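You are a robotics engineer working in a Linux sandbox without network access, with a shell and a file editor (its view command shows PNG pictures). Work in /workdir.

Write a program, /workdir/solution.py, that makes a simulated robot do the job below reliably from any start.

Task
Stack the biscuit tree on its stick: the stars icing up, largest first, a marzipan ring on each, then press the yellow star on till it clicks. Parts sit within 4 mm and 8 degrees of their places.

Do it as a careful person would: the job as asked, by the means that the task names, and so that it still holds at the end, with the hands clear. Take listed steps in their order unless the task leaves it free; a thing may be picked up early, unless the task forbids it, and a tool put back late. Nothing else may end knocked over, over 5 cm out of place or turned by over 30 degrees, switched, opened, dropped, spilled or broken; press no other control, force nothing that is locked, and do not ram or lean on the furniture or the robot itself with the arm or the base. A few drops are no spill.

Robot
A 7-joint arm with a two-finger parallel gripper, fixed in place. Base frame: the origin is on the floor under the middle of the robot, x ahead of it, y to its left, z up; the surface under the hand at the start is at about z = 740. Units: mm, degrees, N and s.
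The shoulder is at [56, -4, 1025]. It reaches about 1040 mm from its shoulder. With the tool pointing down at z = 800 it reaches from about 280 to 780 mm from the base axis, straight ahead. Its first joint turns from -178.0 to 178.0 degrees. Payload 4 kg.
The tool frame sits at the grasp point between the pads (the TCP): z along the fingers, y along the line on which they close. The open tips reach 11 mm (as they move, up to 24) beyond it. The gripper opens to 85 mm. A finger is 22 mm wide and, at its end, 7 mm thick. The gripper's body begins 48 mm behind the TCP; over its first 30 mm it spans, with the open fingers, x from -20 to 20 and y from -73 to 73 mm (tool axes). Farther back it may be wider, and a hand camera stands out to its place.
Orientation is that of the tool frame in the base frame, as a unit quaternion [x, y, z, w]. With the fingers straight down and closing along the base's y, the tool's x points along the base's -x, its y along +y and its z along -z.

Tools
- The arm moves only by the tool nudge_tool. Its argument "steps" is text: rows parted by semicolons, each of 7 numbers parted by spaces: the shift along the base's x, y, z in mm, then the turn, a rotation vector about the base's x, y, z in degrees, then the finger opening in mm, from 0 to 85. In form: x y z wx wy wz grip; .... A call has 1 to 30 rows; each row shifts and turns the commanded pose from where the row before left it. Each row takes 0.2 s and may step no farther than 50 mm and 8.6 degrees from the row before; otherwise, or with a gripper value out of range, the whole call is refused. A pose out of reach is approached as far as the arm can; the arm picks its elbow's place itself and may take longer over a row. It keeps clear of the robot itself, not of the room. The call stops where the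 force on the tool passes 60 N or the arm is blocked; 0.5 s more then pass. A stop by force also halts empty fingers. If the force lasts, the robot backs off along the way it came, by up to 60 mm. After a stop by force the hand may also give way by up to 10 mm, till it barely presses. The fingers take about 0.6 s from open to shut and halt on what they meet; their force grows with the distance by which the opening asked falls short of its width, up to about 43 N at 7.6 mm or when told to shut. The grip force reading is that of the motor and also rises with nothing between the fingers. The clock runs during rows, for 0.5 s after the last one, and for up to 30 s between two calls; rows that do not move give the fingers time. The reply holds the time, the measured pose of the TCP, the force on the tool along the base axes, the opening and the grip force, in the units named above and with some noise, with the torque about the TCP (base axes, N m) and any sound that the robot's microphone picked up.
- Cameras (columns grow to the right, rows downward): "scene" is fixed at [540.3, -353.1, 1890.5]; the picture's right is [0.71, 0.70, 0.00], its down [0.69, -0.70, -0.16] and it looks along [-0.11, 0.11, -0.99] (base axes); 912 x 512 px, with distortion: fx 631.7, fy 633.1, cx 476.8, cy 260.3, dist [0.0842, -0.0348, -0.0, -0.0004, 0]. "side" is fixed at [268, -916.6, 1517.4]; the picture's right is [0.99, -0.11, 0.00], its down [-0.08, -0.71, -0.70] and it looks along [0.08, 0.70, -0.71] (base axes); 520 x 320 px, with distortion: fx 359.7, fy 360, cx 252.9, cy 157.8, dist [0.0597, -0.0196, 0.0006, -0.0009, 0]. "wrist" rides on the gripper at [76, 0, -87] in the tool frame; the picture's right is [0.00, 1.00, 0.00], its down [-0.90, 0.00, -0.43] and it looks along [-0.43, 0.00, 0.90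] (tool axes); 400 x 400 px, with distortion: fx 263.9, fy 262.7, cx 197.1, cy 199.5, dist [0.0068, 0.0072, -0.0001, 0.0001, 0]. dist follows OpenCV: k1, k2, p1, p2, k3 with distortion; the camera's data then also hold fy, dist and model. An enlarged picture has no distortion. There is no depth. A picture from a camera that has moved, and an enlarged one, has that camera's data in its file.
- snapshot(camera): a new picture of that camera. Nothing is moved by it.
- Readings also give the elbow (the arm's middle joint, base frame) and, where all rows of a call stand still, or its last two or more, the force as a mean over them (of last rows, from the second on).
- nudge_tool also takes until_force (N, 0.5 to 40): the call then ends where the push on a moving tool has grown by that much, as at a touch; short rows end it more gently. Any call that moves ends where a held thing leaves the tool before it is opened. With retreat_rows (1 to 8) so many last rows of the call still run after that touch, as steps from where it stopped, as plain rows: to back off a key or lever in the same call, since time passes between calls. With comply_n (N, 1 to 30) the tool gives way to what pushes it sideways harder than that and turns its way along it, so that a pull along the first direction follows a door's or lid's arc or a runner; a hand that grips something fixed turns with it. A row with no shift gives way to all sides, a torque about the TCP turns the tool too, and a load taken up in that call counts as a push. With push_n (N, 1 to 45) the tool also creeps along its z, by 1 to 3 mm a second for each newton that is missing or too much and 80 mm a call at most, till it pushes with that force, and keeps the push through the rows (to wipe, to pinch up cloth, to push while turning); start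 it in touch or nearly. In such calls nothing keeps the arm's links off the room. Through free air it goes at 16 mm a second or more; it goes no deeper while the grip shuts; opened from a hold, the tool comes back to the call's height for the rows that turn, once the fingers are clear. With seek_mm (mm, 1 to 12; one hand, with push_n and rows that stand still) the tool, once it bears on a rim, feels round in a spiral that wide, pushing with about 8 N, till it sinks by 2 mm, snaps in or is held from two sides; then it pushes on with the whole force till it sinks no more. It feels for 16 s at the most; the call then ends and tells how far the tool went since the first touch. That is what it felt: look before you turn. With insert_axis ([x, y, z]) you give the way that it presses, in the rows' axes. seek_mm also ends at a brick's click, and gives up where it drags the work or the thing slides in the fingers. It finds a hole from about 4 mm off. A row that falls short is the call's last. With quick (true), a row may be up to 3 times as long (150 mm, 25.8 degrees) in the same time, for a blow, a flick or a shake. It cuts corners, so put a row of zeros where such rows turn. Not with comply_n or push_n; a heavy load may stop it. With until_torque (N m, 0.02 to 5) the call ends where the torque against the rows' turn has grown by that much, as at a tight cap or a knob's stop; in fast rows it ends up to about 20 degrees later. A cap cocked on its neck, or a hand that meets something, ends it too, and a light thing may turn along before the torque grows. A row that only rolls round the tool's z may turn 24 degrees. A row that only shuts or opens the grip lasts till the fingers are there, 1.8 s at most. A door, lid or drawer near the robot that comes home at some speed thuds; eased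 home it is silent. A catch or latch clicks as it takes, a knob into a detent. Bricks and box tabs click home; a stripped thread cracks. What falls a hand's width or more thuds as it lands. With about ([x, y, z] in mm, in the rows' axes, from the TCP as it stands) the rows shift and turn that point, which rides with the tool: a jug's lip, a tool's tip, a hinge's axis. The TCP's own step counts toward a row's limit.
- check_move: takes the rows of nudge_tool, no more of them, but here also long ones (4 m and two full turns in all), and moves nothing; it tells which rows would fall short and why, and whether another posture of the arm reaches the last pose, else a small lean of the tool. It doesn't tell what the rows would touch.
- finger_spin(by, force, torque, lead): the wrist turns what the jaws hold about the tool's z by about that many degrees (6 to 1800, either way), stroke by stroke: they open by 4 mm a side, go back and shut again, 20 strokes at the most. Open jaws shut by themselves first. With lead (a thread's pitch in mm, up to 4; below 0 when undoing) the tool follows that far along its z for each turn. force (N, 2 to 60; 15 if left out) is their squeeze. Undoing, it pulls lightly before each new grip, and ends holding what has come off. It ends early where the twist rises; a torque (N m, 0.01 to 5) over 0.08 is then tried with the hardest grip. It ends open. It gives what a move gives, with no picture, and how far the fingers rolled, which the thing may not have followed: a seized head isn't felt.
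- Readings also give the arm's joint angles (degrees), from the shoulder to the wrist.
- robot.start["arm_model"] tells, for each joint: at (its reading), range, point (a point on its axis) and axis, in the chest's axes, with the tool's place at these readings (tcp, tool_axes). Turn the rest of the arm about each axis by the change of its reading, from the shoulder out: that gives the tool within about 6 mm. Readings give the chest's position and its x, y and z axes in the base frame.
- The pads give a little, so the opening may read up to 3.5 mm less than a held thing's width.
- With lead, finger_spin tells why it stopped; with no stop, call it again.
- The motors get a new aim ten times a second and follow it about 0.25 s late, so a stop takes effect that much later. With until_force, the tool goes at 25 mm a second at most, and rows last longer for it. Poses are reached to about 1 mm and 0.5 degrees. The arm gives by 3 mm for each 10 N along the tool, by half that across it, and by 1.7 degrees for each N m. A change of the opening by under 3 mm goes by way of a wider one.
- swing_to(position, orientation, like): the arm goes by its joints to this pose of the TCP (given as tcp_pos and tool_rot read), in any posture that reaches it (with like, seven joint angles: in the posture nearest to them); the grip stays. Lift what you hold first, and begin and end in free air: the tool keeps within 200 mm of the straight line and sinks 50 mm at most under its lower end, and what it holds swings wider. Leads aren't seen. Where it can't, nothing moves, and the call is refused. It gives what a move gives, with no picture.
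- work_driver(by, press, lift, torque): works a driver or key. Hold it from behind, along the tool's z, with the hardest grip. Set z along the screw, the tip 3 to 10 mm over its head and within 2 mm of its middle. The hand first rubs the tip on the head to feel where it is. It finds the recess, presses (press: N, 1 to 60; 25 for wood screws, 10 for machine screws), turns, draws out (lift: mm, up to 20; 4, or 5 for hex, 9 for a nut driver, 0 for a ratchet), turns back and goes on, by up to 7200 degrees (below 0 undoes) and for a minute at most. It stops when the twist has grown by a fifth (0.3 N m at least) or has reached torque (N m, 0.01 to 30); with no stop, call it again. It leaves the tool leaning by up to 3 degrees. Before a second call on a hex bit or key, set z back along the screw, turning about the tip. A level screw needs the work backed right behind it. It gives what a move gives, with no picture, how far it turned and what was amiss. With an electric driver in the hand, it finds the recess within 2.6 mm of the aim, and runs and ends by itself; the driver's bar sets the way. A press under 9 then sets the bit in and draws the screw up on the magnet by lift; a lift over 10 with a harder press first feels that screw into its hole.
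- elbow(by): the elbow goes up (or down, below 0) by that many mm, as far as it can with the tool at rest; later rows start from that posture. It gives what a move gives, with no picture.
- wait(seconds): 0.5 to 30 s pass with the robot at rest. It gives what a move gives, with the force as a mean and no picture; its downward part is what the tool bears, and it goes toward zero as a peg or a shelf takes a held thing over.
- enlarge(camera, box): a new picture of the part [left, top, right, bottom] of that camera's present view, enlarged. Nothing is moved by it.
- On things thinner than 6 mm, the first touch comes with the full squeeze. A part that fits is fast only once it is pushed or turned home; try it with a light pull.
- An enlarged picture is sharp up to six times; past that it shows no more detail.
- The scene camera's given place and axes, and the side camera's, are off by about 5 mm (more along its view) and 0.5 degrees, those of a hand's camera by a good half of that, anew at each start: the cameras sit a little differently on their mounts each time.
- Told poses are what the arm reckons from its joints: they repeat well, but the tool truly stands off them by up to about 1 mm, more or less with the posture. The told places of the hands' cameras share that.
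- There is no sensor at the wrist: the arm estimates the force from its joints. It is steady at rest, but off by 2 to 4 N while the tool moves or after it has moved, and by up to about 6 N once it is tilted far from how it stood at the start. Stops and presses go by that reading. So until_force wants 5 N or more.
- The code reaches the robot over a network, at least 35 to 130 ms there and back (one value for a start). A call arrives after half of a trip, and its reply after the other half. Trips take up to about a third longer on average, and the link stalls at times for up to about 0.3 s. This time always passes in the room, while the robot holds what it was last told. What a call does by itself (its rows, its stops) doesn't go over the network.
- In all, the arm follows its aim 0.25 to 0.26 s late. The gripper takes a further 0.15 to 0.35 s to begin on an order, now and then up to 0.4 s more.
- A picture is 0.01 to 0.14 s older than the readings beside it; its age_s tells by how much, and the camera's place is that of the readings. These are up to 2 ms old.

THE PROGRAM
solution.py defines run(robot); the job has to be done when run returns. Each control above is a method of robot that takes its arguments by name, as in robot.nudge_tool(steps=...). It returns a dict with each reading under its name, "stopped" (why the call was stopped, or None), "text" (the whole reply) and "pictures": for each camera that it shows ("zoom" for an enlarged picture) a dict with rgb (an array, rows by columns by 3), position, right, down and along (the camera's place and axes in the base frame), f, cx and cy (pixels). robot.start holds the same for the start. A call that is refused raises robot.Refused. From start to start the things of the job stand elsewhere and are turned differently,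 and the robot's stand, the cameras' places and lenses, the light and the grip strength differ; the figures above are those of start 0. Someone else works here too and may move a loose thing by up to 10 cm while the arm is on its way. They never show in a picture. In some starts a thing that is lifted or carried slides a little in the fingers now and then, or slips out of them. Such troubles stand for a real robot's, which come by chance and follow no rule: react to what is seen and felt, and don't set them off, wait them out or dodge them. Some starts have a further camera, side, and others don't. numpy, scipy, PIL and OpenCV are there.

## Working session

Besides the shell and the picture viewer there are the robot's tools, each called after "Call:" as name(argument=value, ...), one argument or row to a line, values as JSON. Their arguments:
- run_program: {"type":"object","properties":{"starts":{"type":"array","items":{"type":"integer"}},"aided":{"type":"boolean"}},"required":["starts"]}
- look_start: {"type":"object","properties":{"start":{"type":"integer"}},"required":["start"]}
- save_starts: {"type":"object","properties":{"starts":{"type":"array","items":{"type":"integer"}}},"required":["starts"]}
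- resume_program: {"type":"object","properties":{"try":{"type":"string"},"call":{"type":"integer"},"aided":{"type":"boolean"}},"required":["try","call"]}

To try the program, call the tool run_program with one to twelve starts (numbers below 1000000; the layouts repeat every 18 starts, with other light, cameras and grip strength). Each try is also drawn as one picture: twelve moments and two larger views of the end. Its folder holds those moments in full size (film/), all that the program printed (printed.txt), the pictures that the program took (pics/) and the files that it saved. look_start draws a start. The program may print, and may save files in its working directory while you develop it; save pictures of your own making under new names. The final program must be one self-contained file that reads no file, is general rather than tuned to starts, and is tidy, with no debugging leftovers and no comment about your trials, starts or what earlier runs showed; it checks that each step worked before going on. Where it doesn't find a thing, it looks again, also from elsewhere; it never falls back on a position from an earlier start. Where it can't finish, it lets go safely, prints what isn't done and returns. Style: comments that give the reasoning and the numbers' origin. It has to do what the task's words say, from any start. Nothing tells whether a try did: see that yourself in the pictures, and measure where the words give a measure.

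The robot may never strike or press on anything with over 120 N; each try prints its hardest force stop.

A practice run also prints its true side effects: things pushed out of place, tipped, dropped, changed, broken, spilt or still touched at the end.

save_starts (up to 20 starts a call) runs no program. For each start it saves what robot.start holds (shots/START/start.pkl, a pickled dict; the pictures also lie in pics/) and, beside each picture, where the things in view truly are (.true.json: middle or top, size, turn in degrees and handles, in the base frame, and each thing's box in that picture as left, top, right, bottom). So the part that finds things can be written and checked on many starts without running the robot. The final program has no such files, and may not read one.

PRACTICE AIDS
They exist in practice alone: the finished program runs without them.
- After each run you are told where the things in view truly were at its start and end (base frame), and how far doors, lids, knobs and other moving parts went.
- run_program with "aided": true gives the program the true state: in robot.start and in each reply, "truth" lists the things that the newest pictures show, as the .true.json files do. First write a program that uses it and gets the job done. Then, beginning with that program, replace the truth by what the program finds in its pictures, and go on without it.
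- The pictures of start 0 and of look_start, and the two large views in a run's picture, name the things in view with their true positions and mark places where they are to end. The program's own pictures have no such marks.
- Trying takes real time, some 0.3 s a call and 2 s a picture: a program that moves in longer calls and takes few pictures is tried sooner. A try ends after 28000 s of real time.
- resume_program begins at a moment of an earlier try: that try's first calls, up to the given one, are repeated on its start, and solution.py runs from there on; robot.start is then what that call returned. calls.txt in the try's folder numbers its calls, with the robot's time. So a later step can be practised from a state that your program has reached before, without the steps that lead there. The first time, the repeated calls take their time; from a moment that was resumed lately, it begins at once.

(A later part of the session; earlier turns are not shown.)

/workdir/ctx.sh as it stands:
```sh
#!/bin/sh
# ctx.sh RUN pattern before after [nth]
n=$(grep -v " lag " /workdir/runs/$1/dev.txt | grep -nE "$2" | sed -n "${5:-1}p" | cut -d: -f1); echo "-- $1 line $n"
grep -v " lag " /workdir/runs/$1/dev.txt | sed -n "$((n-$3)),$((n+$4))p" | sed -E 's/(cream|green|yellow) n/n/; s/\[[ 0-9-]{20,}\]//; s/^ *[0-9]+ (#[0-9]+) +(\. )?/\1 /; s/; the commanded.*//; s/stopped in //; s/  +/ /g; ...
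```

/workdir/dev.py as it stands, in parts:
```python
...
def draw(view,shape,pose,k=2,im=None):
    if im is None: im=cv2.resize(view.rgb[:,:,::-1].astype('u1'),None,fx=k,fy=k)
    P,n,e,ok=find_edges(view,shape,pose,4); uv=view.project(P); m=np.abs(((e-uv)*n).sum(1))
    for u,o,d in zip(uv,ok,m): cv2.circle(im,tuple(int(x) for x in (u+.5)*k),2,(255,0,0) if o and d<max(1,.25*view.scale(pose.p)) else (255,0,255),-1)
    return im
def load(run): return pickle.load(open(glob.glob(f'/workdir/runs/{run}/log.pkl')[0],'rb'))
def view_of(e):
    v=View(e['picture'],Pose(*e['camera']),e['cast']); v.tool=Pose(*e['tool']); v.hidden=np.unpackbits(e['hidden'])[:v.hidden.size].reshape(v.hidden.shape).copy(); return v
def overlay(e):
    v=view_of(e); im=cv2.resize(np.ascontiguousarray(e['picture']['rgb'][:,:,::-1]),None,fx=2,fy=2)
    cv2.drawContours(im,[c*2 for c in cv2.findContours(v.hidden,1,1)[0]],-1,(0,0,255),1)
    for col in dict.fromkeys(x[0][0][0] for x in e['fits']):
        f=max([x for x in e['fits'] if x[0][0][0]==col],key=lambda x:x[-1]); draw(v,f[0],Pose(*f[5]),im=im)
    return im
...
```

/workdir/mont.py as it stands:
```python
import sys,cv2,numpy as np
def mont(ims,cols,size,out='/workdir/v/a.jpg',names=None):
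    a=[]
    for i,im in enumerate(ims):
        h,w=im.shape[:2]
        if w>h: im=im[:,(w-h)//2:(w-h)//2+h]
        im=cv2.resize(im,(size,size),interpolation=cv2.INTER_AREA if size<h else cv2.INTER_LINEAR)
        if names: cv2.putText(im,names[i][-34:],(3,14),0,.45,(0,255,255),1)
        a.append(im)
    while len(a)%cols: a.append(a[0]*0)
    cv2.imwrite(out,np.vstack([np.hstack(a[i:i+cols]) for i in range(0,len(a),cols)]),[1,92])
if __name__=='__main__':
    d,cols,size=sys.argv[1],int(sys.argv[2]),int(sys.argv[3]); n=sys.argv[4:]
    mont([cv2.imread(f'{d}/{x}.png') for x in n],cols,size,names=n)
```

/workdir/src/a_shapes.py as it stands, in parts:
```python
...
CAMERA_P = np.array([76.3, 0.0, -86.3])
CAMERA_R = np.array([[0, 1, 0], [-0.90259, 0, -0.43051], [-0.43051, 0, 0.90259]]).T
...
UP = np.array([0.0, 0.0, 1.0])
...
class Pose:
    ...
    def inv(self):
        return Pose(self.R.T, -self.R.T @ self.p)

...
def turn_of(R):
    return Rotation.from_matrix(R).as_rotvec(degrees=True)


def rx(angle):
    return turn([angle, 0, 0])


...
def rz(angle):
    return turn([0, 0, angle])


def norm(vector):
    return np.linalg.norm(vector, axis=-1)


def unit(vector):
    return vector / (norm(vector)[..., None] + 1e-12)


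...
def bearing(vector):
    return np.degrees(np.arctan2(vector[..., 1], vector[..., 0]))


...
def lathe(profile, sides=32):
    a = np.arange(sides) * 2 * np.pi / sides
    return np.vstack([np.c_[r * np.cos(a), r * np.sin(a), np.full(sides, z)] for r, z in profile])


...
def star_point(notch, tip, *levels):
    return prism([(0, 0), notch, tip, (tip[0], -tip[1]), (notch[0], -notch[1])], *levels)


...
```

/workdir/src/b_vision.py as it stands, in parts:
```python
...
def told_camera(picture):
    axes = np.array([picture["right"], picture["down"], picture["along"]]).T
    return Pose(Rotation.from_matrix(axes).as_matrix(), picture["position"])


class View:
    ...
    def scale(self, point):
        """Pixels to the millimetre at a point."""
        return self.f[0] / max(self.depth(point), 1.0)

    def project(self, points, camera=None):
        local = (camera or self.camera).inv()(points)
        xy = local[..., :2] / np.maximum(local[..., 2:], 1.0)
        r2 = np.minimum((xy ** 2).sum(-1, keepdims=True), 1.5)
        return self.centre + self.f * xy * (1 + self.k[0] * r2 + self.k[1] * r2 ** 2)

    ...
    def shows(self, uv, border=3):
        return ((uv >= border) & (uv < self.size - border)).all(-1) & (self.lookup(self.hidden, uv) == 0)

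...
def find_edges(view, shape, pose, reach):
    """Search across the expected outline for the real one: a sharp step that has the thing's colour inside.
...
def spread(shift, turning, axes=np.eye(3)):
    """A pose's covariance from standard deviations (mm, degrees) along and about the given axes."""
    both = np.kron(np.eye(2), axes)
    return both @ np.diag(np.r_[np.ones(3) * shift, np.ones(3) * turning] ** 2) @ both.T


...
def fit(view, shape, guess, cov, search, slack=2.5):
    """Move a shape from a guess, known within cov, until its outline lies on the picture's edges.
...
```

```bash
cd /workdir; W=150 ./ctx.sh 016_start5 '#414 ' 13 0;  W=150 ./ctx.sh 016_start5 '#443 ' 17 0 | grep -v "g 8[45]\|g 6[0-9]"; grep -h -B1 " take " runs/016_*/dev.txt runs/014_*/dev.txt | grep -oE " g [3-7][0-9.]+ [0-9.]+" | tr '\n' ' ' | cut -c1-600
```

```text
-- 016_start5 line 478
#402 nudge [796.2, 76.8, 891.3] F [0.6, 0.5, 1.4] g 85.2 0.1 
#403 nudge [796.0, 76.7, 825.8] F [-1.1, 0.1, 0.8] g 85.2 0.1 
#404 reach_for 133_reach_for_10 n2 m0.88 p[798.7 77.5 762.6] d[1.9 0.2 -0.2] tilt0.2 ERR[0.7 0.5 -0.4] t0
#405 nudge [796.3, 76.8, 826.4] F [-0.9, -0.5, 0.7] g 69.2 0.0 
#406 nudge [796.3, 76.8, 826.3] F [-0.9, -0.6, 1.1] g 69.2 0.0 
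#407 nudge [797.5, 77.1, 781.1] F [1.2, -1.2, 0.2] g 69.2 0.1 
#408 nudge [797.3, 76.3, 781.0] F [1.7, -0.7, -0.1] g 62.0 0.1 
#409 nudge [797.3, 76.3, 781.1] F [1.8, -0.8, -0.1] g 62.0 0.1 
#410 nudge [797.3, 76.3, 781.1] F [1.6, -0.6, 0.1] g 58.0 15.4 
#411 nudge [797.3, 76.3, 781.1] F [1.6, -0.7, 0.1] g 58.0 15.4 
#412 nudge [798.1, 76.8, 827.1] F [0.6, 0.3, -0.3] g 58.0 15.4 
#412 take 133_reach_for_10 n2 m0.88 p[798.7 77.5 762.6] d[1.9 0.2 -0.2] tilt0.2 ERR[0.7 0.5 -0.4] t0
#413 follow_stand [634. -172.9 927.8] 134_follow_stand_10 red n1 m0.92 p[634.4 -172.9 739.8] d[0.4 -0. 0. ] tilt0.0 ERR[-0.6 0.1 -0.2] t0
#414 nudge [682.3, -130.3, 966.6] F [-0.3, -0.8, -0.1] g 52.4 0.0 !! heard: thud row 19: the held thing left the tool
-- 016_start5 line 512
#427 add False
#430 inspect 141_inspect_10 n3 m0.89 p[632.3 -72.1 744.7] d[0.2 0.1 -2. ] tilt3.6 ERR[-1.7 -0.1 -0.3] t0
#430 plan star 58 cost 2.2 lean 25 width 58 q[6. 57. 0. 76. 30. 56. 62.]
#433 reach_for 142_reach_for_10 n2 m0.85 p[633.6 -72.7 744.5] d[1.3 -0.6 -0.2] tilt0.2 ERR[-0.4 -0.7 -0.5] t0
#439 nudge [633.8, -71.4, 762.8] F [-0.9, -1.6, 2.7] g 58.0 15.4 
#440 nudge [633.8, -71.4, 762.8] F [-1.0, -1.7, 2.7] g 58.0 15.7 
#441 nudge [633.2, -71.3, 808.0] F [-0.8, 0.0, 0.0] g 58.0 15.6 
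#441 take 142_reach_for_10 n2 m0.85 p[633.6 -72.7 744.5] d[1.3 -0.6 -0.2] tilt0.2 ERR[-0.4 -0.7 -0.5] t0
#442 follow_stand [634. -172.9 927.8] 143_follow_stand_10 red n1 m0.92 p[634.3 -172.9 739.8] d[0.4 0. 0. ] tilt0.0 ERR[-0.7 0.1 -0.2] t0
#443 nudge [626.2, -140.2, 975.3] F [2.2, -1.4, -1.4] g 52.4 0.0 !! row 28: the held thing left the tool
 g 57.3 15.4  g 51.8 15.6  g 46.7 15.9  g 41.9 16.1  g 67.8 16.1  g 57.9 15.9  g 47.7 15.9  g 57.2 15.1  g 52.0 15.3  g 46.8 15.7  g 42.0 15.5  g 68.0 15.3  g 58.0 15.4  g 58.0 15.6  g 56.9 14.3  g 51.9 14.6  g 46.8 14.3  g 42.1 14.3  g 67.9 14.9  g 58.1 14.3  g 47.6 13.8  g 56.8 11.1  g 51.9 11.6  g 46.9 11.7  g 42.0 11.6  g 68.0 11.5  g 58.1 12.1  g 47.5 11.2  g 57.0 15.8  g 51.8 16.1  g 56.8 12.2  g 52.0 12.5  g 46.8 12.6  g 42.0 12.3  g 68.0 12.9  g 58.0 12.9  g 47.6 13.3  g 56.8 14.9  g 57.2 15.8  g 52.0 15.2  g 46.8 15.9  g 42.0 15.1  g 68.0 15.3  g 68.0 15.3  g 68.0 15.7  g 68.0 15.4  g
```

```bash
cd /workdir && python3 - <<'E'
from dev import *
L=load('016_start5')
print([e['name'] for e in L[128:152]])
for e in (L[139],L[148],L[-1]):
    print(e['name'],[(t['centre'],t['tilt'],t['size']) for t in e['truth'] if t['name'].startswith('star') and t['centre'][2]<762])
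E
python3 dev.py 016_start5 3 420 132 133 141 142 148
```

```text
['128_aim_from_above_9', '129_sight_9', '130_sees_seated_9', '131_inspect_10', '132_inspect_10', '133_reach_for_10', '134_follow_stand_10', '135_follow_stand_10', '136_sees_seated_10', '137_follow_stand_10', '138_sees_seated_10', '139_survey_10', '140_inspect_10', '141_inspect_10', '142_reach_for_10', '143_follow_stand_10', '144_follow_stand_10', '145_sees_seated_10', '146_follow_stand_10', '147_sees_seated_10', '148_survey_10', '149_inspect_10', '150_inspect_10', '151_survey_10']
139_survey_10 [([634.0, -72.0, 745.0], 0, [58.0, 52.0, 10.0]), ([592.0, 2.0, 754.0], 26, [48.0, 43.0, 10.0])]
148_survey_10 [([625.0, -47.0, 745.0], 180, [58.0, 52.0, 10.0]), ([592.0, 2.0, 754.0], 26, [48.0, 43.0, 10.0])]
161_survey_10 [([625.0, -47.0, 745.0], 180, [58.0, 52.0, 10.0]), ([592.0, 2.0, 754.0], 26, [48.0, 43.0, 10.0])]
```

View /workdir/v/a.jpg

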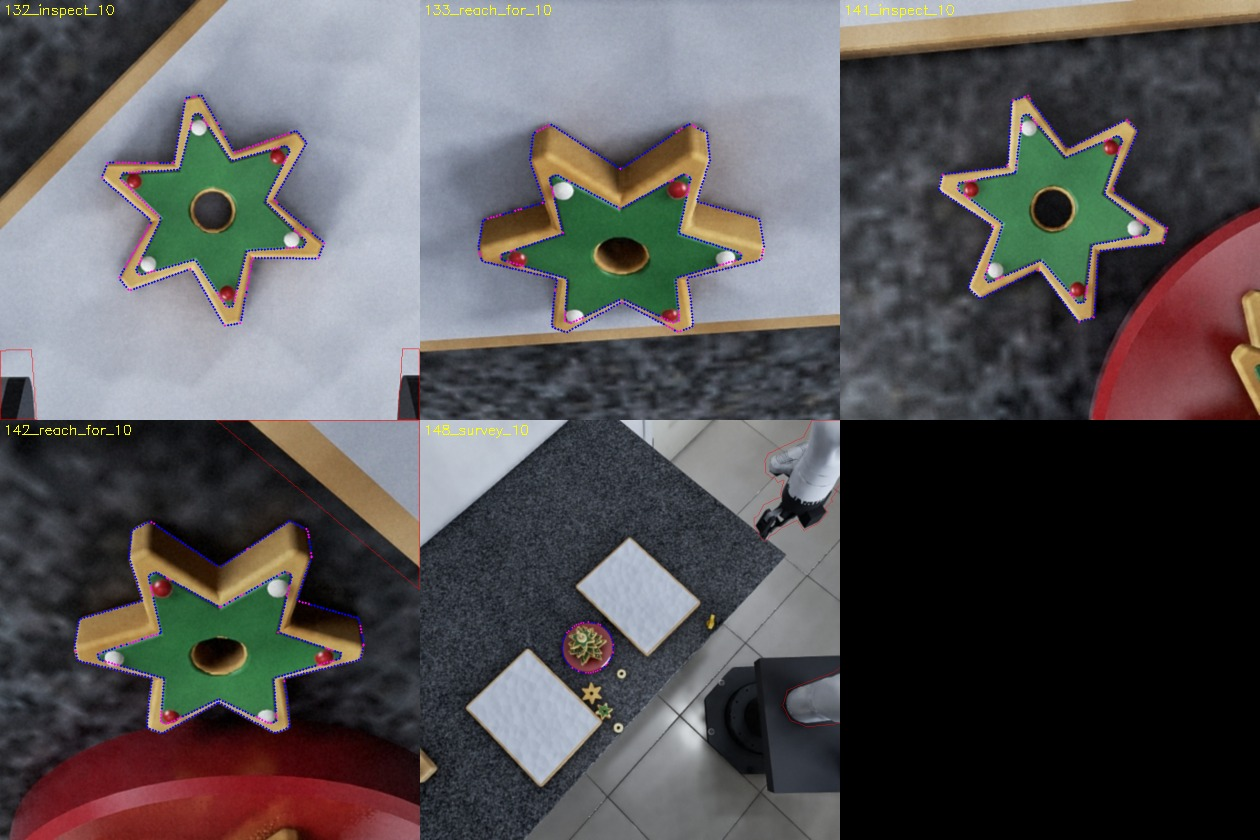

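```bash
cd /workdir && cat > sl.py <<'E'
import re,glob,sys,collections
N=collections.Counter()
for g in sys.argv[1:]:
  for f in sorted(glob.glob(f'runs/{g}/dev.txt')):
    t0=None;n=0
    for l in open(f):
        m=re.search(r' plan (\w+) (\d+)\S* cost \S+ lean (\S+)',l)
        if m: part=m[1]+m[2]; lean=m[3]
        if re.search(r'#\d+ take ',l): t0=float(l.split()[0]); N[part]+=1; n+=1; first=True
        if 'left the tool' in l and 'MISHAP' not in l and 'PRINT' not in l and float(re.search(r'\[.*?, .*?, (.*?)\]',l)[1])>790:
            print(f.split('/')[1],'take',n,part,lean,'dt',float(l.split()[0])-t0,re.search(r'\[.*?\]',l)[0],re.search(r'row \d+',l)[0],'thud' in l)
        m=re.search(r' sight \S+ \w+ n(\d+) m(\S+) p\[.*?\] d\[(.*?)\] tilt(\S+)',l)
        if m and first:
            first=False
            if sum(float(x)**2 for x in m[3].split())>9 or float(m[4])>5: print('   slid',f.split('/')[1],'take',n,part,m[3],m[4])
print(dict(N))
E
python3 sl.py '007_*' '011_*' '014_*' '016_*'
```

```text
011_start1 take 3 star98 20 dt 0.0 [371.8, -510.4, 860.4] row 8 False
011_start1 take 4 star98 20 dt 0.0 [361.4, -484.7, 832.5] row 3 False
   slid 011_start1 take 5 star98 -1.5  0.5 -2.9 4.0
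011_start1 take 10 star78 25 dt 8.0 [568.1, -325.0, 917.5] row 2 False
   slid 011_start12 take 11 star68 -0.8 -3.  -0.1 0.4
   slid 011_start2 take 19 topper41  0.3  3.  -0.1 1.5
   slid 014_start1 take 7 ring24 -0.4 -3.  -0.2 2.7
014_start1 take 8 ring24 38 dt 7.0 [596.4, -292.4, 949.8] row 1 False
   slid 014_start1 take 12 ring24  2.6  2.2 -0.9 3.4
014_start1 take 17 ring24 38 dt 6.0 [596.0, -292.5, 950.1] row 2 False
014_start3 take 4 ring24 38 dt 7.0 [622.1, -106.7, 942.0] row 2 False
014_start3 take 8 ring24 46 dt 7.0 [622.2, -91.3, 946.2] row 2 False
014_start3 take 15 ring24 34 dt 8.0 [623.5, -108.3, 912.3] row 6 False
014_start3 take 17 ring24 30 dt 7.0 [622.8, -104.9, 944.9] row 2 False
014_start3 take 18 ring24 30 dt 9.0 [624.3, -98.4, 944.0] row 1 False
   slid 014_start3 take 21 star48  2.5  4.  -0.8 0.3
014_start3 take 22 ring24 30 dt 7.0 [624.3, -96.9, 941.8] row 2 False
   slid 014_start4 take 1 star108  -2.7 -10.4   0.6 1.9
   slid 014_start4 take 3 ring24  2.9  2.1 -1.1 3.8
014_start4 take 4 ring24 38 dt 0.0 [727.6, -167.8, 873.7] row 10 False
   slid 014_start5 take 1 star108 2.7 2.7 0.5 0.3
014_start5 take 5 ring24 38 dt 5.0 [627.5, -180.2, 950.8] row 2 False
014_start5 take 7 ring24 34 dt 6.0 [634.4, -166.5, 950.7] row 2 False
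014_start5 take 8 ring24 46 dt 8.0 [634.7, -162.8, 943.1] row 2 False
014_start5 take 11 ring24 34 dt 6.0 [634.7, -168.8, 944.5] row 2 False
   slid 014_start5 take 12 star78  2.8  2.  -0.7 0.5
014_start5 take 16 ring24 34 dt 6.0 [633.6, -168.0, 945.2] row 2 False
   slid 014_start5 take 18 star68  0.8 -3.3 -0.8 0.3
   slid 014_start5 take 19 star68 -0.1 -3.  -0.5 0.1
   slid 014_start5 take 21 star68 -0.1 -2.1 -6.3 0.2
014_start5 take 22 star68 35 dt 0.0 [730.4, -89.6, 889.8] row 7 False
   slid 014_start5 take 24 star68 -0.1 -2.9 -0.9 0.2
014_start5 take 25 ring24 30 dt 7.0 [634.5, -171.7, 942.6] row 2 False
   slid 014_start5 take 27 ring24 -0.2 -2.9 -1.3 3.7
014_start5 take 28 star48 25 dt 8.0 [634.6, -170.3, 936.3] row 3 False
014_start7 take 3 ring24 38 dt 7.0 [580.7, -237.8, 965.6] row 4 False
014_start7 take 5 ring24 38 dt 5.0 [582.5, -239.3, 957.2] row 2 False
014_start7 take 7 ring24 38 dt 8.0 [573.9, -254.3, 942.8] row 2 False
   slid 014_start7 take 8 ring24  0.6  0.5 -1.  5.2
014_start7 take 8 ring24 -60 dt 12.0 [570.7, -258.8, 927.9] row 4 False
014_start7 take 9 star98 20 dt 0.0 [408.6, -351.4, 873.1] row 7 False
   slid 016_start1 take 2 ring24  2.5  1.8 -1.  2.4
   slid 016_start1 take 4 ring24  3.8  1.6 -1.  3.2
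   slid 016_start1 take 6 ring24  1.3  3.6 -0.3 1.5
   slid 016_start1 take 8 ring24  4.   6.1 -1.4 4.3
   slid 016_start1 take 10 ring24  1.9  2.5 -0.8 2.5
   slid 016_start1 take 11 star58  2.4  2.3 -6.7 4.0
   slid 016_start1 take 12 ring24  1.9  3.8 -1.5 3.0
   slid 016_start1 take 14 ring24  2.6  1.1 -1.8 2.2
   slid 016_start5 take 2 ring24  1.4  2.7 -0.6 2.5
   slid 016_start5 take 4 ring24  1.3  2.8 -0.1 2.0
   slid 016_start5 take 7 star78  2.4  1.5 -2.  3.7
   slid 016_start5 take 8 ring24  1.   3.2 -0.6 1.7
   slid 016_start5 take 10 ring24 1.4 3.4 0.1 0.3
016_start5 take 11 star58 25 dt 0.0 [682.3, -130.3, 966.6] row 19 True
016_start5 take 12 star58 25 dt 0.0 [626.2, -140.2, 975.3] row 28 False
   slid 016_start6 take 2 ring24  2.4  1.9 -0.1 2.3
   slid 016_start6 take 10 ring24  1.5  2.9 -0.6 2.7
   slid 016_start6 take 12 ring24  1.6  8.2 -2.1 5.7
   slid 016_start6 take 13 ring24 -0.4 10.9 -4.5 1.5
   slid 016_start8 take 2 ring24 -0.1  3.  -0.5 2.7
   slid 016_start8 take 10 ring24  0.4  3.2 -0.9 1.2
   slid 016_start8 take 14 ring24  0.6  4.7 -0.7 1.9
   slid 016_start8 take 15 topper41 0.5 1.6 0.  5.2
{'star108': 15, 'ring24': 114, 'star98': 18, 'star88': 10, 'star78': 9, 'star68': 15, 'star58': 10, 'star48': 7, 'topper41': 6}
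```

```bash
cd /workdir && grep -E " plan topper| inspect .*_14 " runs/016_start6/dev.txt | head -4 | cut -c1-150; W=150 ./ctx.sh 016_start8 'set_down None' 12 0 | grep -v nudge; W=150 ./ctx.sh 016_start1 'sinks False' 14 12 | grep -v nudge;  W=150 ./ctx.sh 016_start6 'sinks False' 11 0 | grep -v nudge; python3 dev.py 016_start6 3 360 202 203 206
```

```text
  871 #638 inspect 202_inspect_14 yellow n9 m0.88 p[ 684.6 -150.4  763. ] d[ 0.7 -1.1 -0.5] tilt1.3 ERR[-0.4  0.6 -0. ] t0
  871 #638 plan topper 41.0 cost 6.8 lean 0 width 41 q[-14.  59.   0.  58.   0.  63.  65.]
  885 #648 inspect 205_inspect_14 yellow n9 m0.87 p[ 684.6 -151.   762.7] d[ 0.1 -0.5 -0.8] tilt1.3 ERR[-0.4  0.  -0.3] t0
  885 #648 plan topper 41.0 cost 6.8 lean 0 width 41 q[-14.  60.   0.  58.   0.  63.  65.]
-- 016_start8 line 671
#576 sinks True topper41 z -6.7 slid [0.11 0.07 0.02] tilt 0.3
#580 PRINT the yellow star: it didn't click
#586 set_down None
-- 016_start1 line 506
#427 take 136_reach_for_10 n2 m0.89 p[826. 27.5 743.9] d[1.7 -0.4 -0.6] tilt0.3 ERR[2. -0.5 -1.1] t0
#428 follow_stand [594.1 -300.7 927.6] 137_follow_stand_10 red n1 m0.71 p[594. -300.5 739.6] d[-0.1 0.2 -0. ] tilt0.0 ERR[1. 0.5 -0.4] t0
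#431 sight 138_sight_10 n1 m0.85 p[597. -298.4 952.6] d[2.4 2.3 -6.7] tilt4.0 ERR[1. 0.6 -1.4] t4
#431 over_tip 138_sight_10 n1 m0.85 p[597. -298.4 952.6] d[2.4 2.3 -6.7] tilt4.0 ERR[1. 0.6 -1.4] t4 wood n2 m1.00 p[594. -301. 927.2] d[-0.1 -0.3 -0.
#433 sight 139_sight_10 n1 m0.82 p[597.3 -299. 935.2] d[2.8 2.9 -2.9] tilt0.2 ERR[1.3 0. -0.8] t1
#434 aim_from_above star58 corr[0.00 0.00 0.00] wristtip[-0.29 -0.15 -0.39] 140_aim_from_above_10 n1 m0.88 p[597.4 -299.9 933.8] d[2.5 1. -3.8] tilt0.
#439 sight 141_sight_10 n1 m0.73 p[596.2 -299.8 923.5] d[1.6 1.6 -2.8] tilt12.2 ERR[2.2 1.2 -1.5] t12
#439 sinks False star58 z -5.7 slid [0.13 -0.02 -1.22] tilt 12.0
#441 follow_stand [594.1 -300.7 927.6] 142_follow_stand_10 red n1 m0.60 p[594. -300.4 739.6] d[-0.1 0.3 0. ] tilt0.0 ERR[1. 0.6 -0.4] t0
#443 sight 143_sight_10 n1 m0.79 p[595.5 -299.7 958. ] d[1.2 2.2 -1.1] tilt0.2 ERR[1.5 1.3 -1. ] t0
#443 over_tip 143_sight_10 n1 m0.79 p[595.5 -299.7 958. ] d[1.2 2.2 -1.1] tilt0.2 ERR[1.5 1.3 -1. ] t0 wood n2 m1.00 p[594.3 -301. 927.3] d[0.2 -0.3 -
#445 sight 144_sight_10 n1 m0.81 p[596. -299. 936.9] d[0.9 1.7 -0.9] tilt0.3 ERR[1. 1. -1.1] t0
#446 aim_from_above star58 corr[0.42 1.21 0.00] wristtip[-0.14 -0.34 -0.31] 145_aim_from_above_10 n1 m0.88 p[596. -301.1 935.1] d[1.1 -1.3 -2.6] tilt0
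-- 016_start6 line 706
#608 sight 191_sight_13 n1 m0.91 p[611.7 -216.4 947.3] d[-1.1 -0.8 -0.2] tilt3.4 ERR[-0.3 -1.4 0.3] t3
#608 over_tip 191_sight_13 n1 m0.91 p[611.7 -216.4 947.3] d[-1.1 -0.8 -0.2] tilt3.4 ERR[-0.3 -1.4 0.3] t3 wood n2 m1.00 p[612. -215.7 927.5] d[0.1 0. 
#610 sight 192_sight_13 n1 m0.92 p[612.8 -215.9 939.4] d[-0. -0.3 0. ] tilt0.2 ERR[-1.2 -0.9 0.4] t0
#611 aim_from_above ring24 corr[0.00 0.00 0.00] wristtip[-0.00 0.11 -0.14] 193_aim_from_above_13 n1 m0.58 p[614.3 -218.6 918.7] d[2. -2.3 -21. ] tilt0
#616 sight 194_sight_13 n1 m0.94 p[612.6 -223.6 929.7] d[0.6 -9. 0.3] tilt15.0 ERR[0.6 -8.6 -0.3] t13
#616 sinks False ring24 z -5.7 slid [0.45 0.57 0.50] tilt 14.6
```

View /workdir/v/a.jpg

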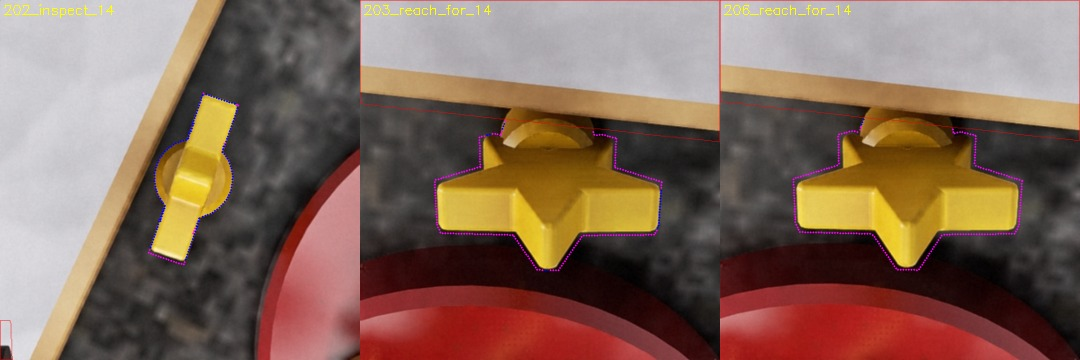

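```bash
cd /workdir && W=140 ./ctx.sh 016_start8 'set_down None' 26 0 | grep -v "g 8[45]"; W=120 ./ctx.sh 016_start8 'heard: snap' 5 3; W=120 ./ctx.sh 016_start1 'heard: snap' 5 3
```

```text
-- 016_start8 line 671
#565 nudge [703.2, -201.5, 828.0] F [-3.3, 0.1, 1.5] g 8.8 19.8 
#565 take 175_reach_for_14 n2 m0.82 p[706.6 -194. 764.1] d[-0.3 -3.1 0.9] tilt0.8 ERR[-1.4 -1. 1.1] t0
#566 follow_stand [611.1 -144. 927.8] 176_follow_stand_14 red n1 m0.85 p[611.2 -144.1 739.8] d[0. -0.1 0. ] tilt0.0 ERR[-0.8 0.9 -0.2] t0
#567 nudge [608.2, -153.4, 991.1] F [-2.5, -2.1, -0.1] g 8.8 19.8 
#568 sight 177_sight_14 n1 m0.90 p[610.6 -142.5 971.9] d[0.5 1.6 0. ] tilt5.2 ERR[-0.4 1.5 -0.1] t1
#568 over_tip 177_sight_14 n1 m0.90 p[610.6 -142.5 971.9] d[0.5 1.6 0. ] tilt5.2 ERR[-0.4 1.5 -0.1] t1 wood n2 m0.62 p[611.1 -145.3 926.6] d
#569 nudge [608.2, -157.0, 974.3] F [-1.6, -0.7, -0.5] g 8.8 19.7 
#570 sight 178_sight_14 n1 m0.91 p[611. -144.5 956.3] d[0.4 1. -0.2] tilt0.7 ERR[-0. 1.5 0.3] t5
#571 aim_from_above topper41 corr[0.00 0.00 0.00] wristtip[-1.26 -0.33 -1.16] 179_aim_from_above_14 n1 m0.64 p[616.2 -153.6 923.9] d[4.7 -8.
#572 nudge [607.6, -156.0, 971.2] F [-2.3, -0.3, 0.5] g 8.8 19.4 
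#573 nudge [607.3, -157.7, 968.9] F [-3.3, 0.0, 0.7] g 8.8 19.8 
#574 nudge [608.1, -156.4, 966.9] F [-1.9, 0.5, 0.6] g 8.8 19.8 
#575 nudge [607.8, -158.0, 962.6] F [-3.4, -0.4, 1.3] g 8.8 20.0 
#576 sight 180_sight_14 n1 m0.89 p[610.5 -145.7 944.4] d[0.1 0.8 -0.1] tilt0.3 ERR[-0.5 1.3 -0.6] t5
#576 sinks True topper41 z -6.7 slid [0.11 0.07 0.02] tilt 0.3
#577 nudge [608.2, -157.7, 956.6] F [-1.3, 0.3, 1.7] g 8.8 19.6 
#578 nudge [608.2, -157.8, 956.2] F [-2.1, -0.9, 7.8] g 8.8 19.7 
#579 nudge [608.0, -157.8, 956.2] F [-1.2, -0.4, 14.9] g 8.8 19.7 
#580 nudge [608.3, -157.9, 956.1] F [-5.1, -0.5, 18.9] g 8.8 19.9 
#580 PRINT the yellow star: it didn't click
#581 nudge [607.6, -157.9, 1007.1] F [-2.6, -0.8, -0.7] g 8.8 20.3 
#582 nudge [444.3, -294.1, 850.1] F [-1.5, -0.7, 0.1] g 8.8 20.1 
#583 nudge [444.5, -294.5, 800.0] F [-2.2, -1.6, 1.8] g 8.8 19.7 
#584 nudge [444.4, -294.5, 799.9] F [-1.9, -1.7, 0.6] g 19.6 0.0 
#585 nudge [444.4, -294.5, 800.0] F [-2.0, -1.7, 0.4] g 19.6 0.1 
#586 nudge [444.2, -294.4, 829.8] F [-2.8, -1.0, 1.0] g 19.6 0.1 
#586 set_down None
-- 016_start8 line 704
#610 nudge [611.5, -149.8, 971.8] F [-2.1, -0.5, 2.0] g 8.8 19.5 
#611 nudge [610.8, -150.0, 967.3] F [-1.5, -1.0, -0.1] g 8.8 19.9 
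#612 sight 188_sight_14 n2 m0.79 p[609.5 -141.5 943.7] d[-0.8 3. -2.5] tilt0.6 ERR[-0.5 4.5 -3.3] t3
#612 sinks True topper41 z -5.4 slid [3.10 0.14 -2.46] tilt 0.7
#613 nudge [611.0, -149.9, 962.8] F [-0.1, 1.1, 1.6] g 8.8 20.3 
#614 nudge [611.8, -149.9, 958.9] F [-1.1, 0.7, 0.9] g 8.8 19.9 !! heard: snap
#615 nudge [611.7, -149.8, 958.9] F [1.9, 0.3, 3.0] g 8.8 20.2 
#616 nudge [611.7, -149.9, 959.0] F [0.9, 0.7, 1.3] g 8.8 20.2 
#617 nudge [610.0, -149.4, 959.1] F [-2.4, -0.2, 1.1] g 19.6 0.1 
-- 016_start1 line 667
#578 nudge [592.0, -306.1, 974.0] F [1.1, -0.5, 1.3] g 9.0 32.7 
#579 nudge [592.8, -306.0, 969.1] F [1.2, -1.1, 1.9] g 9.0 32.5 
#580 nudge [592.6, -306.3, 966.4] F [0.3, 0.5, 1.7] g 9.0 32.8 
#581 sight 182_sight_14 n10 m0.64 p[594.5 -301.2 946.1] d[0.2 0.3 -0.3] tilt0.4 ERR[0.5 -0.2 -0.9] t1
#581 sinks True topper41 z -4.2 slid [0.04 -0.14 -0.04] tilt 0.4
#582 nudge [592.1, -306.3, 959.0] F [0.5, 1.1, 2.2] g 9.0 32.6 !! heard: snap
#583 nudge [592.1, -306.3, 958.8] F [-2.5, 2.9, 8.5] g 9.0 33.3 
#584 nudge [592.1, -306.2, 958.7] F [-0.2, 1.4, 0.6] g 9.0 32.4 
#585 nudge [592.3, -306.7, 958.9] F [1.6, -0.5, 1.3] g 20.5 0.0 
```

```bash
cd /workdir && cat > t11.py <<'E'
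from dev import *
def top(x):
    n0,n1,t0,t1,h,b,zc,r=x
    def pt(k,*lv): return star_point(np.array([n0,n1])-k*np.array([.81,.59])*1.15,(t0-k,max(t1-k*.7,.2)),*lv)
    point=np.vstack([pt(0,b-h,h-b),pt(b,-h,h)])
    plate=[point@(rx(90)@rz(90+72*i)).T+[0,0,zc] for i in range(5)]
    return [("yellow",plate+[lathe([(r-1,-23.5),(r,-22.5),(r,-9),(r-1.5,-7.5)])])]
E=[]
for r in ('016_start6','016_start8','016_start1','011_start2','011_start12','014_start3'):
    k=0
    for e in load(r):
        f=[x for x in e['fits'] if x[0][0][0]=='yellow']
        if f and 'aim' not in e['name'] and k<5: f=max(f,key=lambda x:x[-1]); E.append([view_of(e),Pose(*f[1]) if 'inspect' not in e['name'] and 'sees' not in e['name'] else Pose(*f[5]),e['name']]); k+=1
x=np.array([8.7,6.3,21,1.8,4.5,1.0,2.5,10])
def ev(x,pr=False):
    sh=top(x); o=[]
    for v,g,n in E:
        f=fit(v,sh,g,spread(1,3),0,3.5); P,nn,e,ok=find_edges(v,sh,f.pose,8); m=((e-v.project(P))*nn).sum(1)[ok]/v.scale(g.p)
        o.append((np.minimum(abs(m),.7).mean()+.01*norm(f.pose.p-g.p),f.match))
    o=np.array(o)
    if pr: print(o[:,1])
    return o[:,0].mean()
best=ev(x,1); print(best,len(E))
for st in (.6,.3,.15):
    for i in (2,5,3,0,4,6,7):
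        for s in (-st,st):
            ok=False
            while True:
                y=x.copy(); y[i]+=s; y[1]=y[0]*.7265; c=ev(y)
                if c<best-1e-4: best,x,ok=c,y,True
                else: break
            if ok: break
    print(x,best,flush=True)
ev(x,1)
E
timeout 560 python3 t11.py
```

```text
[0.91 0.74 0.9  0.77 0.9  0.97 0.83 0.   0.   0.   0.92 0.93 0.   0.   0.   0.89 0.76 0.   0.   0.62 0.83 0.94 0.   0.   0.9  0.95 0.98 0.   0.   0.  ]
nan 30
[ 8.7  6.3 21.   1.8  4.5  1.   2.5 10. ] nan
[ 8.7  6.3 21.   1.8  4.5  1.   2.5 10. ] nan
[ 8.7  6.3 21.   1.8  4.5  1.   2.5 10. ] nan
[0.91 0.74 0.9  0.77 0.9  0.97 0.83 0.   0.   0.   0.92 0.93 0.   0.   0.   0.89 0.76 0.   0.   0.62 0.83 0.94 0.   0.   0.9  0.95 0.98 0.   0.   0.  ]/workdir/t11.py:19: RuntimeWarning: Mean of empty slice.
  o.append((np.minimum(abs(m),.7).mean()+.01*norm(f.pose.p-g.p),f.match))
numpy/_core/_methods.py:144: RuntimeWarning: invalid value encountered in scalar divide
  ret = ret.dtype.type(ret / rcount)
```

```bash
cd /workdir && sed -i "s/^x=np.array(\[8.7/for v,g,n in E:\n    if 'sight' in n: v.hidden[:]=0; v.hide([v.tool(q) for q in finger_pieces(9)])\nx=np.array([8.7/" t11.py && timeout 570 python3 t11.py
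```

```text
[0.91 0.74 0.9  0.77 0.9  0.97 0.83 0.89 0.9  0.77 0.92 0.93 0.61 0.62 0.63 0.89 0.76 0.73 0.73 0.62 0.83 0.94 0.52 0.66 0.9  0.95 0.98 0.82 0.9  0.9 ]
0.1402482445017063 30
[ 8.7   6.32 21.    1.2   4.5   1.    2.5  10.  ] 0.1354411016291791
[ 8.7   6.32 21.    1.2   4.5   1.    2.8  10.  ] 0.13399691674528344
[ 8.55  6.21 20.85  1.35  4.5   1.    2.65 10.  ] 0.1308537853980429
[0.91 0.89 0.93 0.86 0.91 0.97 0.84 0.9  0.89 0.8  0.98 0.91 0.61 0.61 0.62 0.91 0.74 0.73 0.73 0.63 0.94 0.9  0.52 0.66 0.88 1.   0.99 0.85 0.9  0.9 ]
```

```bash
cd /workdir && python3 - <<'E'
s=open('t11.py').read(); exec(s[:s.index('best=ev')])
x=np.array([8.55,6.21,20.85,1.35,4.5,1,2.65,10]); ims=[];ns=[]
for i in (7,13,17,22,28,19):
    v,g,n=E[i]; f=fit(v,top(x),g,spread(1,3),0,3.5); im=draw(v,top(x),f.pose); cv2.drawContours(im,[c*2 for c in cv2.findContours(v.hidden,1,1)[0]],-1,(0,0,255),1); ims.append(im); ns.append(n+' %.2f t%.1f'%(f.match,norm(turn_of(f.pose.R@g.R.T))))
mont(ims,3,380,names=ns)
E
```

```text
(no output)
```

View /workdir/v/a.jpg

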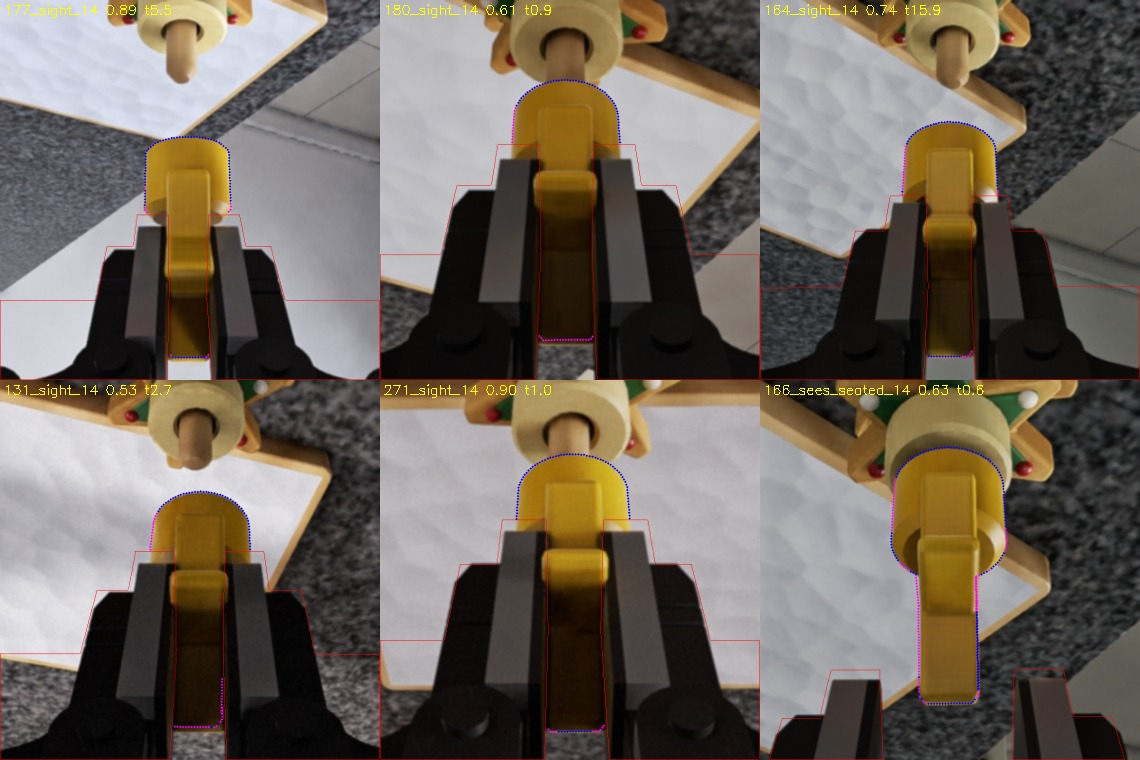

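```bash
cd /workdir && cat > t12.py <<'E'
from dev import *
import re
for r in sys.argv[1:]:
    L=load(r); txt=open(glob.glob(f'runs/{r}/dev.txt')[0]).read(); o=[]
    for m in re.finditer(r'aim_from_above (\w+) corr\[(.*?)\] wristtip\[(.*?)\] (\d+)_aim.* m([\d.]+)',txt):
        c=np.array(m[2].split(),float); i=int(m[4]); e=L[i]; cam=Pose(*L[i-1]['camera']); g=Pose(*e['fits'][0][1]); a=bearing(g.p-cam.p); v=view_of(e)
        size=int(re.sub(r'\D','',m[1])); shown=v.shows(v.project(g(lathe([(0.4*size,0)])))).mean()
        o.append('%s@%d(%.1f,%.1f)s%.1f'%(m[1].replace('star','s').replace('ring24','r'),a,c[0],c[1],shown))
    print(r,'cam@%d'%bearing(Pose(*e['camera']).p-g.p),' '.join(o))
E
python3 t12.py 016_start1 016_start5 016_start6 016_start8; python3 - <<'E'
from dev import *
S=[]
for r in ('016_start1','016_start5','016_start8'):
    L=load(r); S+=[e for e in L if 'align' in e['name']]+[e for e in L if 'aim_from' in e['name']][1:4:2]
mont([overlay(e) for e in S],3,380,names=[e['name'] for e in S])
E
```

```text
016_start1 cam@128 s108@-96(1.4,-0.9)s0.6 r@45(0.5,0.6)s0.5 s98@38(0.4,0.7)s0.8 r@30(-1.1,0.3)s0.4 s88@-113(1.7,-1.4)s0.7 r@60(-0.2,1.5)s0.6 s78@37(0.9,0.5)s0.8 r@60(0.4,1.1)s0.5 s68@60(1.5,0.9)s0.8 r@60(0.2,0.7)s0.5 s58@45(0.0,0.0)s0.3 s58@61(0.4,1.2)s0.7 r@60(0.1,0.8)s0.5 s48@60(1.4,1.2)s0.7 r@30(0.0,0.0)s0.0 topper41@75(0.0,0.0)s0.3
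016_start5 cam@122 s108@51(1.7,-0.8)s1.0 r@74(0.9,-1.7)s0.7 s98@53(0.7,-0.8)s0.9 r@74(0.8,-1.7)s0.6 s88@37(0.4,-0.4)s0.9 r@74(2.0,-1.1)s0.7 s78@52(1.5,-0.3)s0.9 r@74(0.7,-1.4)s0.7 s68@75(1.2,-0.7)s1.0 r@74(-0.2,-1.0)s0.7
016_start6 cam@108 s108@-80(0.4,-0.9)s0.7 r@45(0.7,-0.7)s0.8 s98@53(0.0,-0.2)s0.8 r@45(0.3,0.1)s0.7 s88@-82(0.3,-1.0)s0.7 r@60(1.1,-0.1)s0.8 s78@-82(0.8,-0.4)s0.7 r@46(0.3,0.1)s0.7 s68@-89(1.3,-0.9)s0.6 r@75(0.8,-1.0)s0.8 s58@75(0.4,0.2)s0.5 r@75(1.2,-0.2)s0.8 r@91(0.0,0.0)s0.8 s48@-90(0.0,0.0)s0.4 r@-89(0.0,0.0)s0.8 r@60(0.0,0.0)s0.9
016_start8 cam@126 s108@-79(1.5,0.3)s0.6 r@90(0.5,-0.7)s0.8 s98@66(0.4,-0.8)s0.9 r@90(0.0,0.0)s0.8 s88@-81(1.5,0.3)s0.5 r@90(0.8,-1.4)s0.8 s78@-66(1.6,0.1)s0.6 r@90(0.7,-1.0)s0.7 s68@90(0.1,-0.8)s1.0 r@90(-0.4,-0.9)s0.8 s58@90(-0.7,-0.9)s0.4 r@90(-0.4,-1.9)s0.7 s48@105(0.4,-0.5)s1.0 r@89(-1.0,-1.1)s0.7 topper41@75(0.0,0.0)s0.5 topper41@105(0.0,0.0)s0.4
```

View /workdir/v/a.jpg

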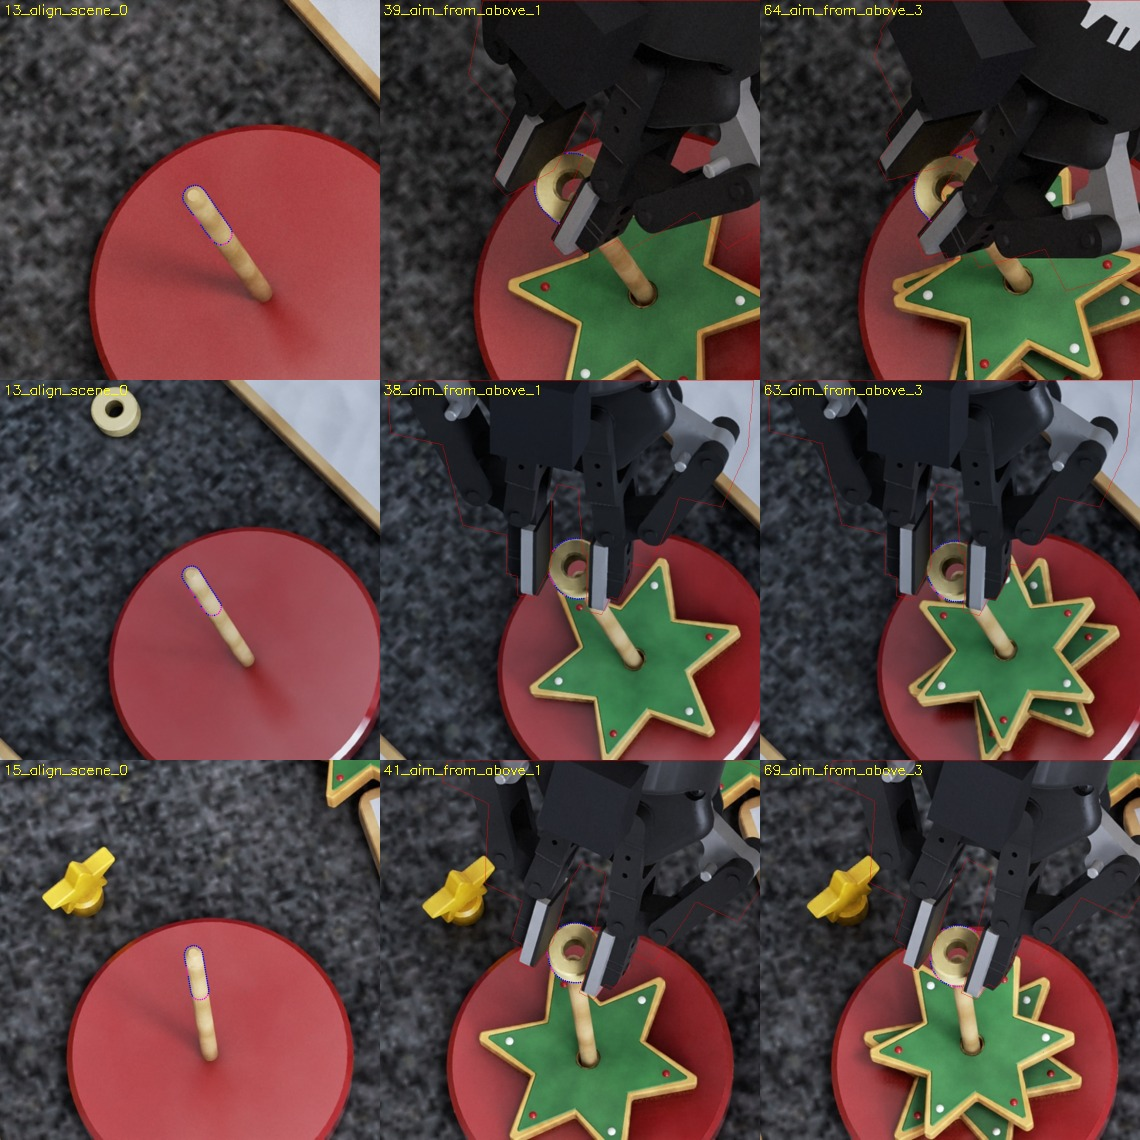

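```bash
cd /workdir && cat > t13.py <<'E'
from dev import *
import re
for r in sys.argv[1:]:
    L=load(r); D=[];W=[];S=[];T=[];tcp=None
    for l in open(glob.glob(f'runs/{r}/dev.txt')[0]):
        m=re.search(r'\. nudge \[(.*?)\]',l)
        if m: tcp=np.array(m[1].split(','),float)
        E=[np.array(x.split(),float) for x in re.findall(r'ERR\[(.*?)\]',l)]
        m=re.search(r' sight (\d+)_',l)
        if m: d=L[int(m[1])]['tool'][1]-tcp; w=E[0]; ray=unit(np.array(re.search(r' p\[(.*?)\]',l)[1].split(),float)-L[int(m[1])]['camera'][1]); lat=unit(np.cross(UP,ray)); lat*=np.sign(lat[0])
        if ' over_tip ' in l and len(E)>1: T.append(E[1]@lat)
        m=re.search(r'aim_from_above .* (\d+)_aim.* p\[(.*?)\]',l)
        if m and 'topper' not in l and 'corr[0.00 0.00' not in l:
            sr=np.array(m[2].split(),float)-L[int(m[1])]['camera'][1]; e=E[0]-sr*E[0][2]/sr[2]; D.append(d); W.append(w@lat); S.append(e@lat)
    D=np.array(D); print(r,'tool-tcp',D.mean(0),D.std(0),'lateral err: wrist tip %.2f wrist part %.2f scene part %.2f'%(np.mean(T),np.mean(W),np.mean(S)))
E
python3 t13.py 016_start1 016_start5 016_start6 016_start8
```

```text
016_start1 tool-tcp [ 0.56 -0.41 -0.15] [0.26 0.26 0.22] lateral err: wrist tip 0.78 wrist part 0.87 scene part 0.69
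016_start5 tool-tcp [-0.77 -0.45 -0.09] [0.18 0.2  0.17] lateral err: wrist tip -0.64 wrist part -0.18 scene part -0.78
016_start6 tool-tcp [ 0.47  0.28 -0.08] [0.24 0.21 0.13] lateral err: wrist tip -0.19 wrist part 0.35 scene part 0.08
016_start8 tool-tcp [-0.73  0.    0.07] [0.17 0.36 0.59] lateral err: wrist tip -0.77 wrist part -0.27 scene part -0.37
```

```bash
cd /workdir && cat > t14.py <<'E'
from dev import *
import re,collections
for r in sys.argv[1:]:
    L=load(r); D=collections.defaultdict(list); lag=[]
    for l in open(glob.glob(f'runs/{r}/dev.txt')[0]):
        m=re.search(r'\. (?:nudge|swing) \[(.*?)\]',l)
        if m: tcp=np.array(m[1].split(','),float)
        m=re.search(r'lag \[(.*?)\]',l)
        if m: lag.append(np.array(m[1].split(),float))
        m=re.search(r'#\d+ (sight|inspect|reach_for) (\d+)_\1',l)
        if m: R,p=L[int(m[2])]['tool']; D[m[1]].append(np.r_[p-tcp,R.T@(p-tcp)])
    print(r,'lag',np.mean(lag,0),np.std(lag,0))
    for k,d in D.items(): print('  ',k,np.mean(d,0),np.std(d,0))
E
python3 t14.py 016_start1 016_start5 016_start8
```

```text
016_start1 lag [ 0.05  0.02 -0.11] [0.43 0.45 0.53]
   inspect [ 0.83 -0.31 -0.3   0.2  -0.23  0.43] [0.19 0.28 0.41 0.6  0.65 0.33]
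   reach_for [ 0.68 -0.3  -0.44  0.27  0.3   0.3 ] [0.34 0.28 0.62 0.45 0.66 0.66]
   sight [ 0.64 -0.37 -0.24  0.12 -0.24  0.19] [0.28 0.22 0.22 0.24 0.75 0.23]
016_start5 lag [ 0.01 -0.03 -0.09] [0.36 0.46 0.53]
   inspect [-0.77 -0.27 -0.09 -0.52  0.24 -0.16] [0.2  0.27 0.33 0.43 0.3  0.51]
   reach_for [-0.64 -0.13 -0.15  0.42 -0.2  -0.09] [0.2  0.16 0.31 0.34 0.38 0.36]
   sight [-0.75 -0.35 -0.09  0.62  0.43 -0.3 ] [0.19 0.2  0.19 0.24 0.22 0.2 ]
016_start8 lag [-0.08  0.03 -0.39] [0.4  0.44 1.13]
   inspect [-0.58  0.2  -0.14 -0.38  0.2  -0.03] [0.16 0.25 0.27 0.25 0.46 0.32]
   reach_for [-0.67 -0.04 -0.15  0.3   0.11  0.03] [0.25 0.34 0.32 0.4  0.61 0.34]
   sight [-0.67  0.05 -0.03  0.24  0.31 -0.08] [0.21 0.29 0.33 0.31 0.6  0.28]
```

```bash
cd /workdir && python3 - <<'E'
from dev import *
A=[]
for n in range(18):
    s=pickle.load(open(f'shots/{n}/start.pkl','rb')); t=told_camera(s['pictures']['wrist'])@Pose(CAMERA_R,CAMERA_P).inv(); d=t.p-s['tcp_pos']; A.append(d)
    if n in(1,5,6,8): print(n,d,turn_of(t.R@Rotation.from_quat(s['tool_rot']).as_matrix().T))
print(np.mean(A,0),np.std(A,0))
E
grep -A1 -E "\. nudge" runs/016_start5/dev.txt | grep -E "lag .* (enter|ease_down)" | sed -n '1,22p' | sed -E 's/.*lag //; s/ (move|sinks)//' | tr '\n' ' '
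```

```text
1 [ 0.71 -0.09  0.11] [ 0.05 -0.01  0.03]
5 [-0.84 -0.06  0.06] [0.06 0.14 0.04]
6 [0.39 0.42 0.21] [0.06 0.07 0.07]
8 [-0.73  0.51 -0.12] [0.16 0.02 0.06]
[-0.04  0.08 -0.08] [0.58 0.55 0.24]
[-0.08 -0.80 0.55] enter [-0.08 0.15 0.34] enter [0.31 -0.03 -0.13] enter [0.31 -0.01 0.00] enter [-0.09 -0.81 -0.22] thread ease_down [-0.31 0.63 0.48] enter [0.03 0.58 0.11] enter [0.30 0.65 0.35] enter [0.47 0.72 -0.32] enter [0.05 0.30 0.36] enter [0.10 0.34 -0.49] enter [0.27 0.23 0.13] enter [0.28 0.36 -0.46] enter [-0.17 0.03 -0.24] thread ease_down [-0.59 -0.45 0.02] enter [-0.39 -0.30 0.62] enter [-0.03 -0.31 -0.29] enter [0.14 -0.32 0.70] enter [0.47 -0.98 -0.27] enter [-0.24 -0.87 0.28] enter [-0.30 -0.03 -0.48] enter [-0.09 -0.24 -0.03] enter 
```

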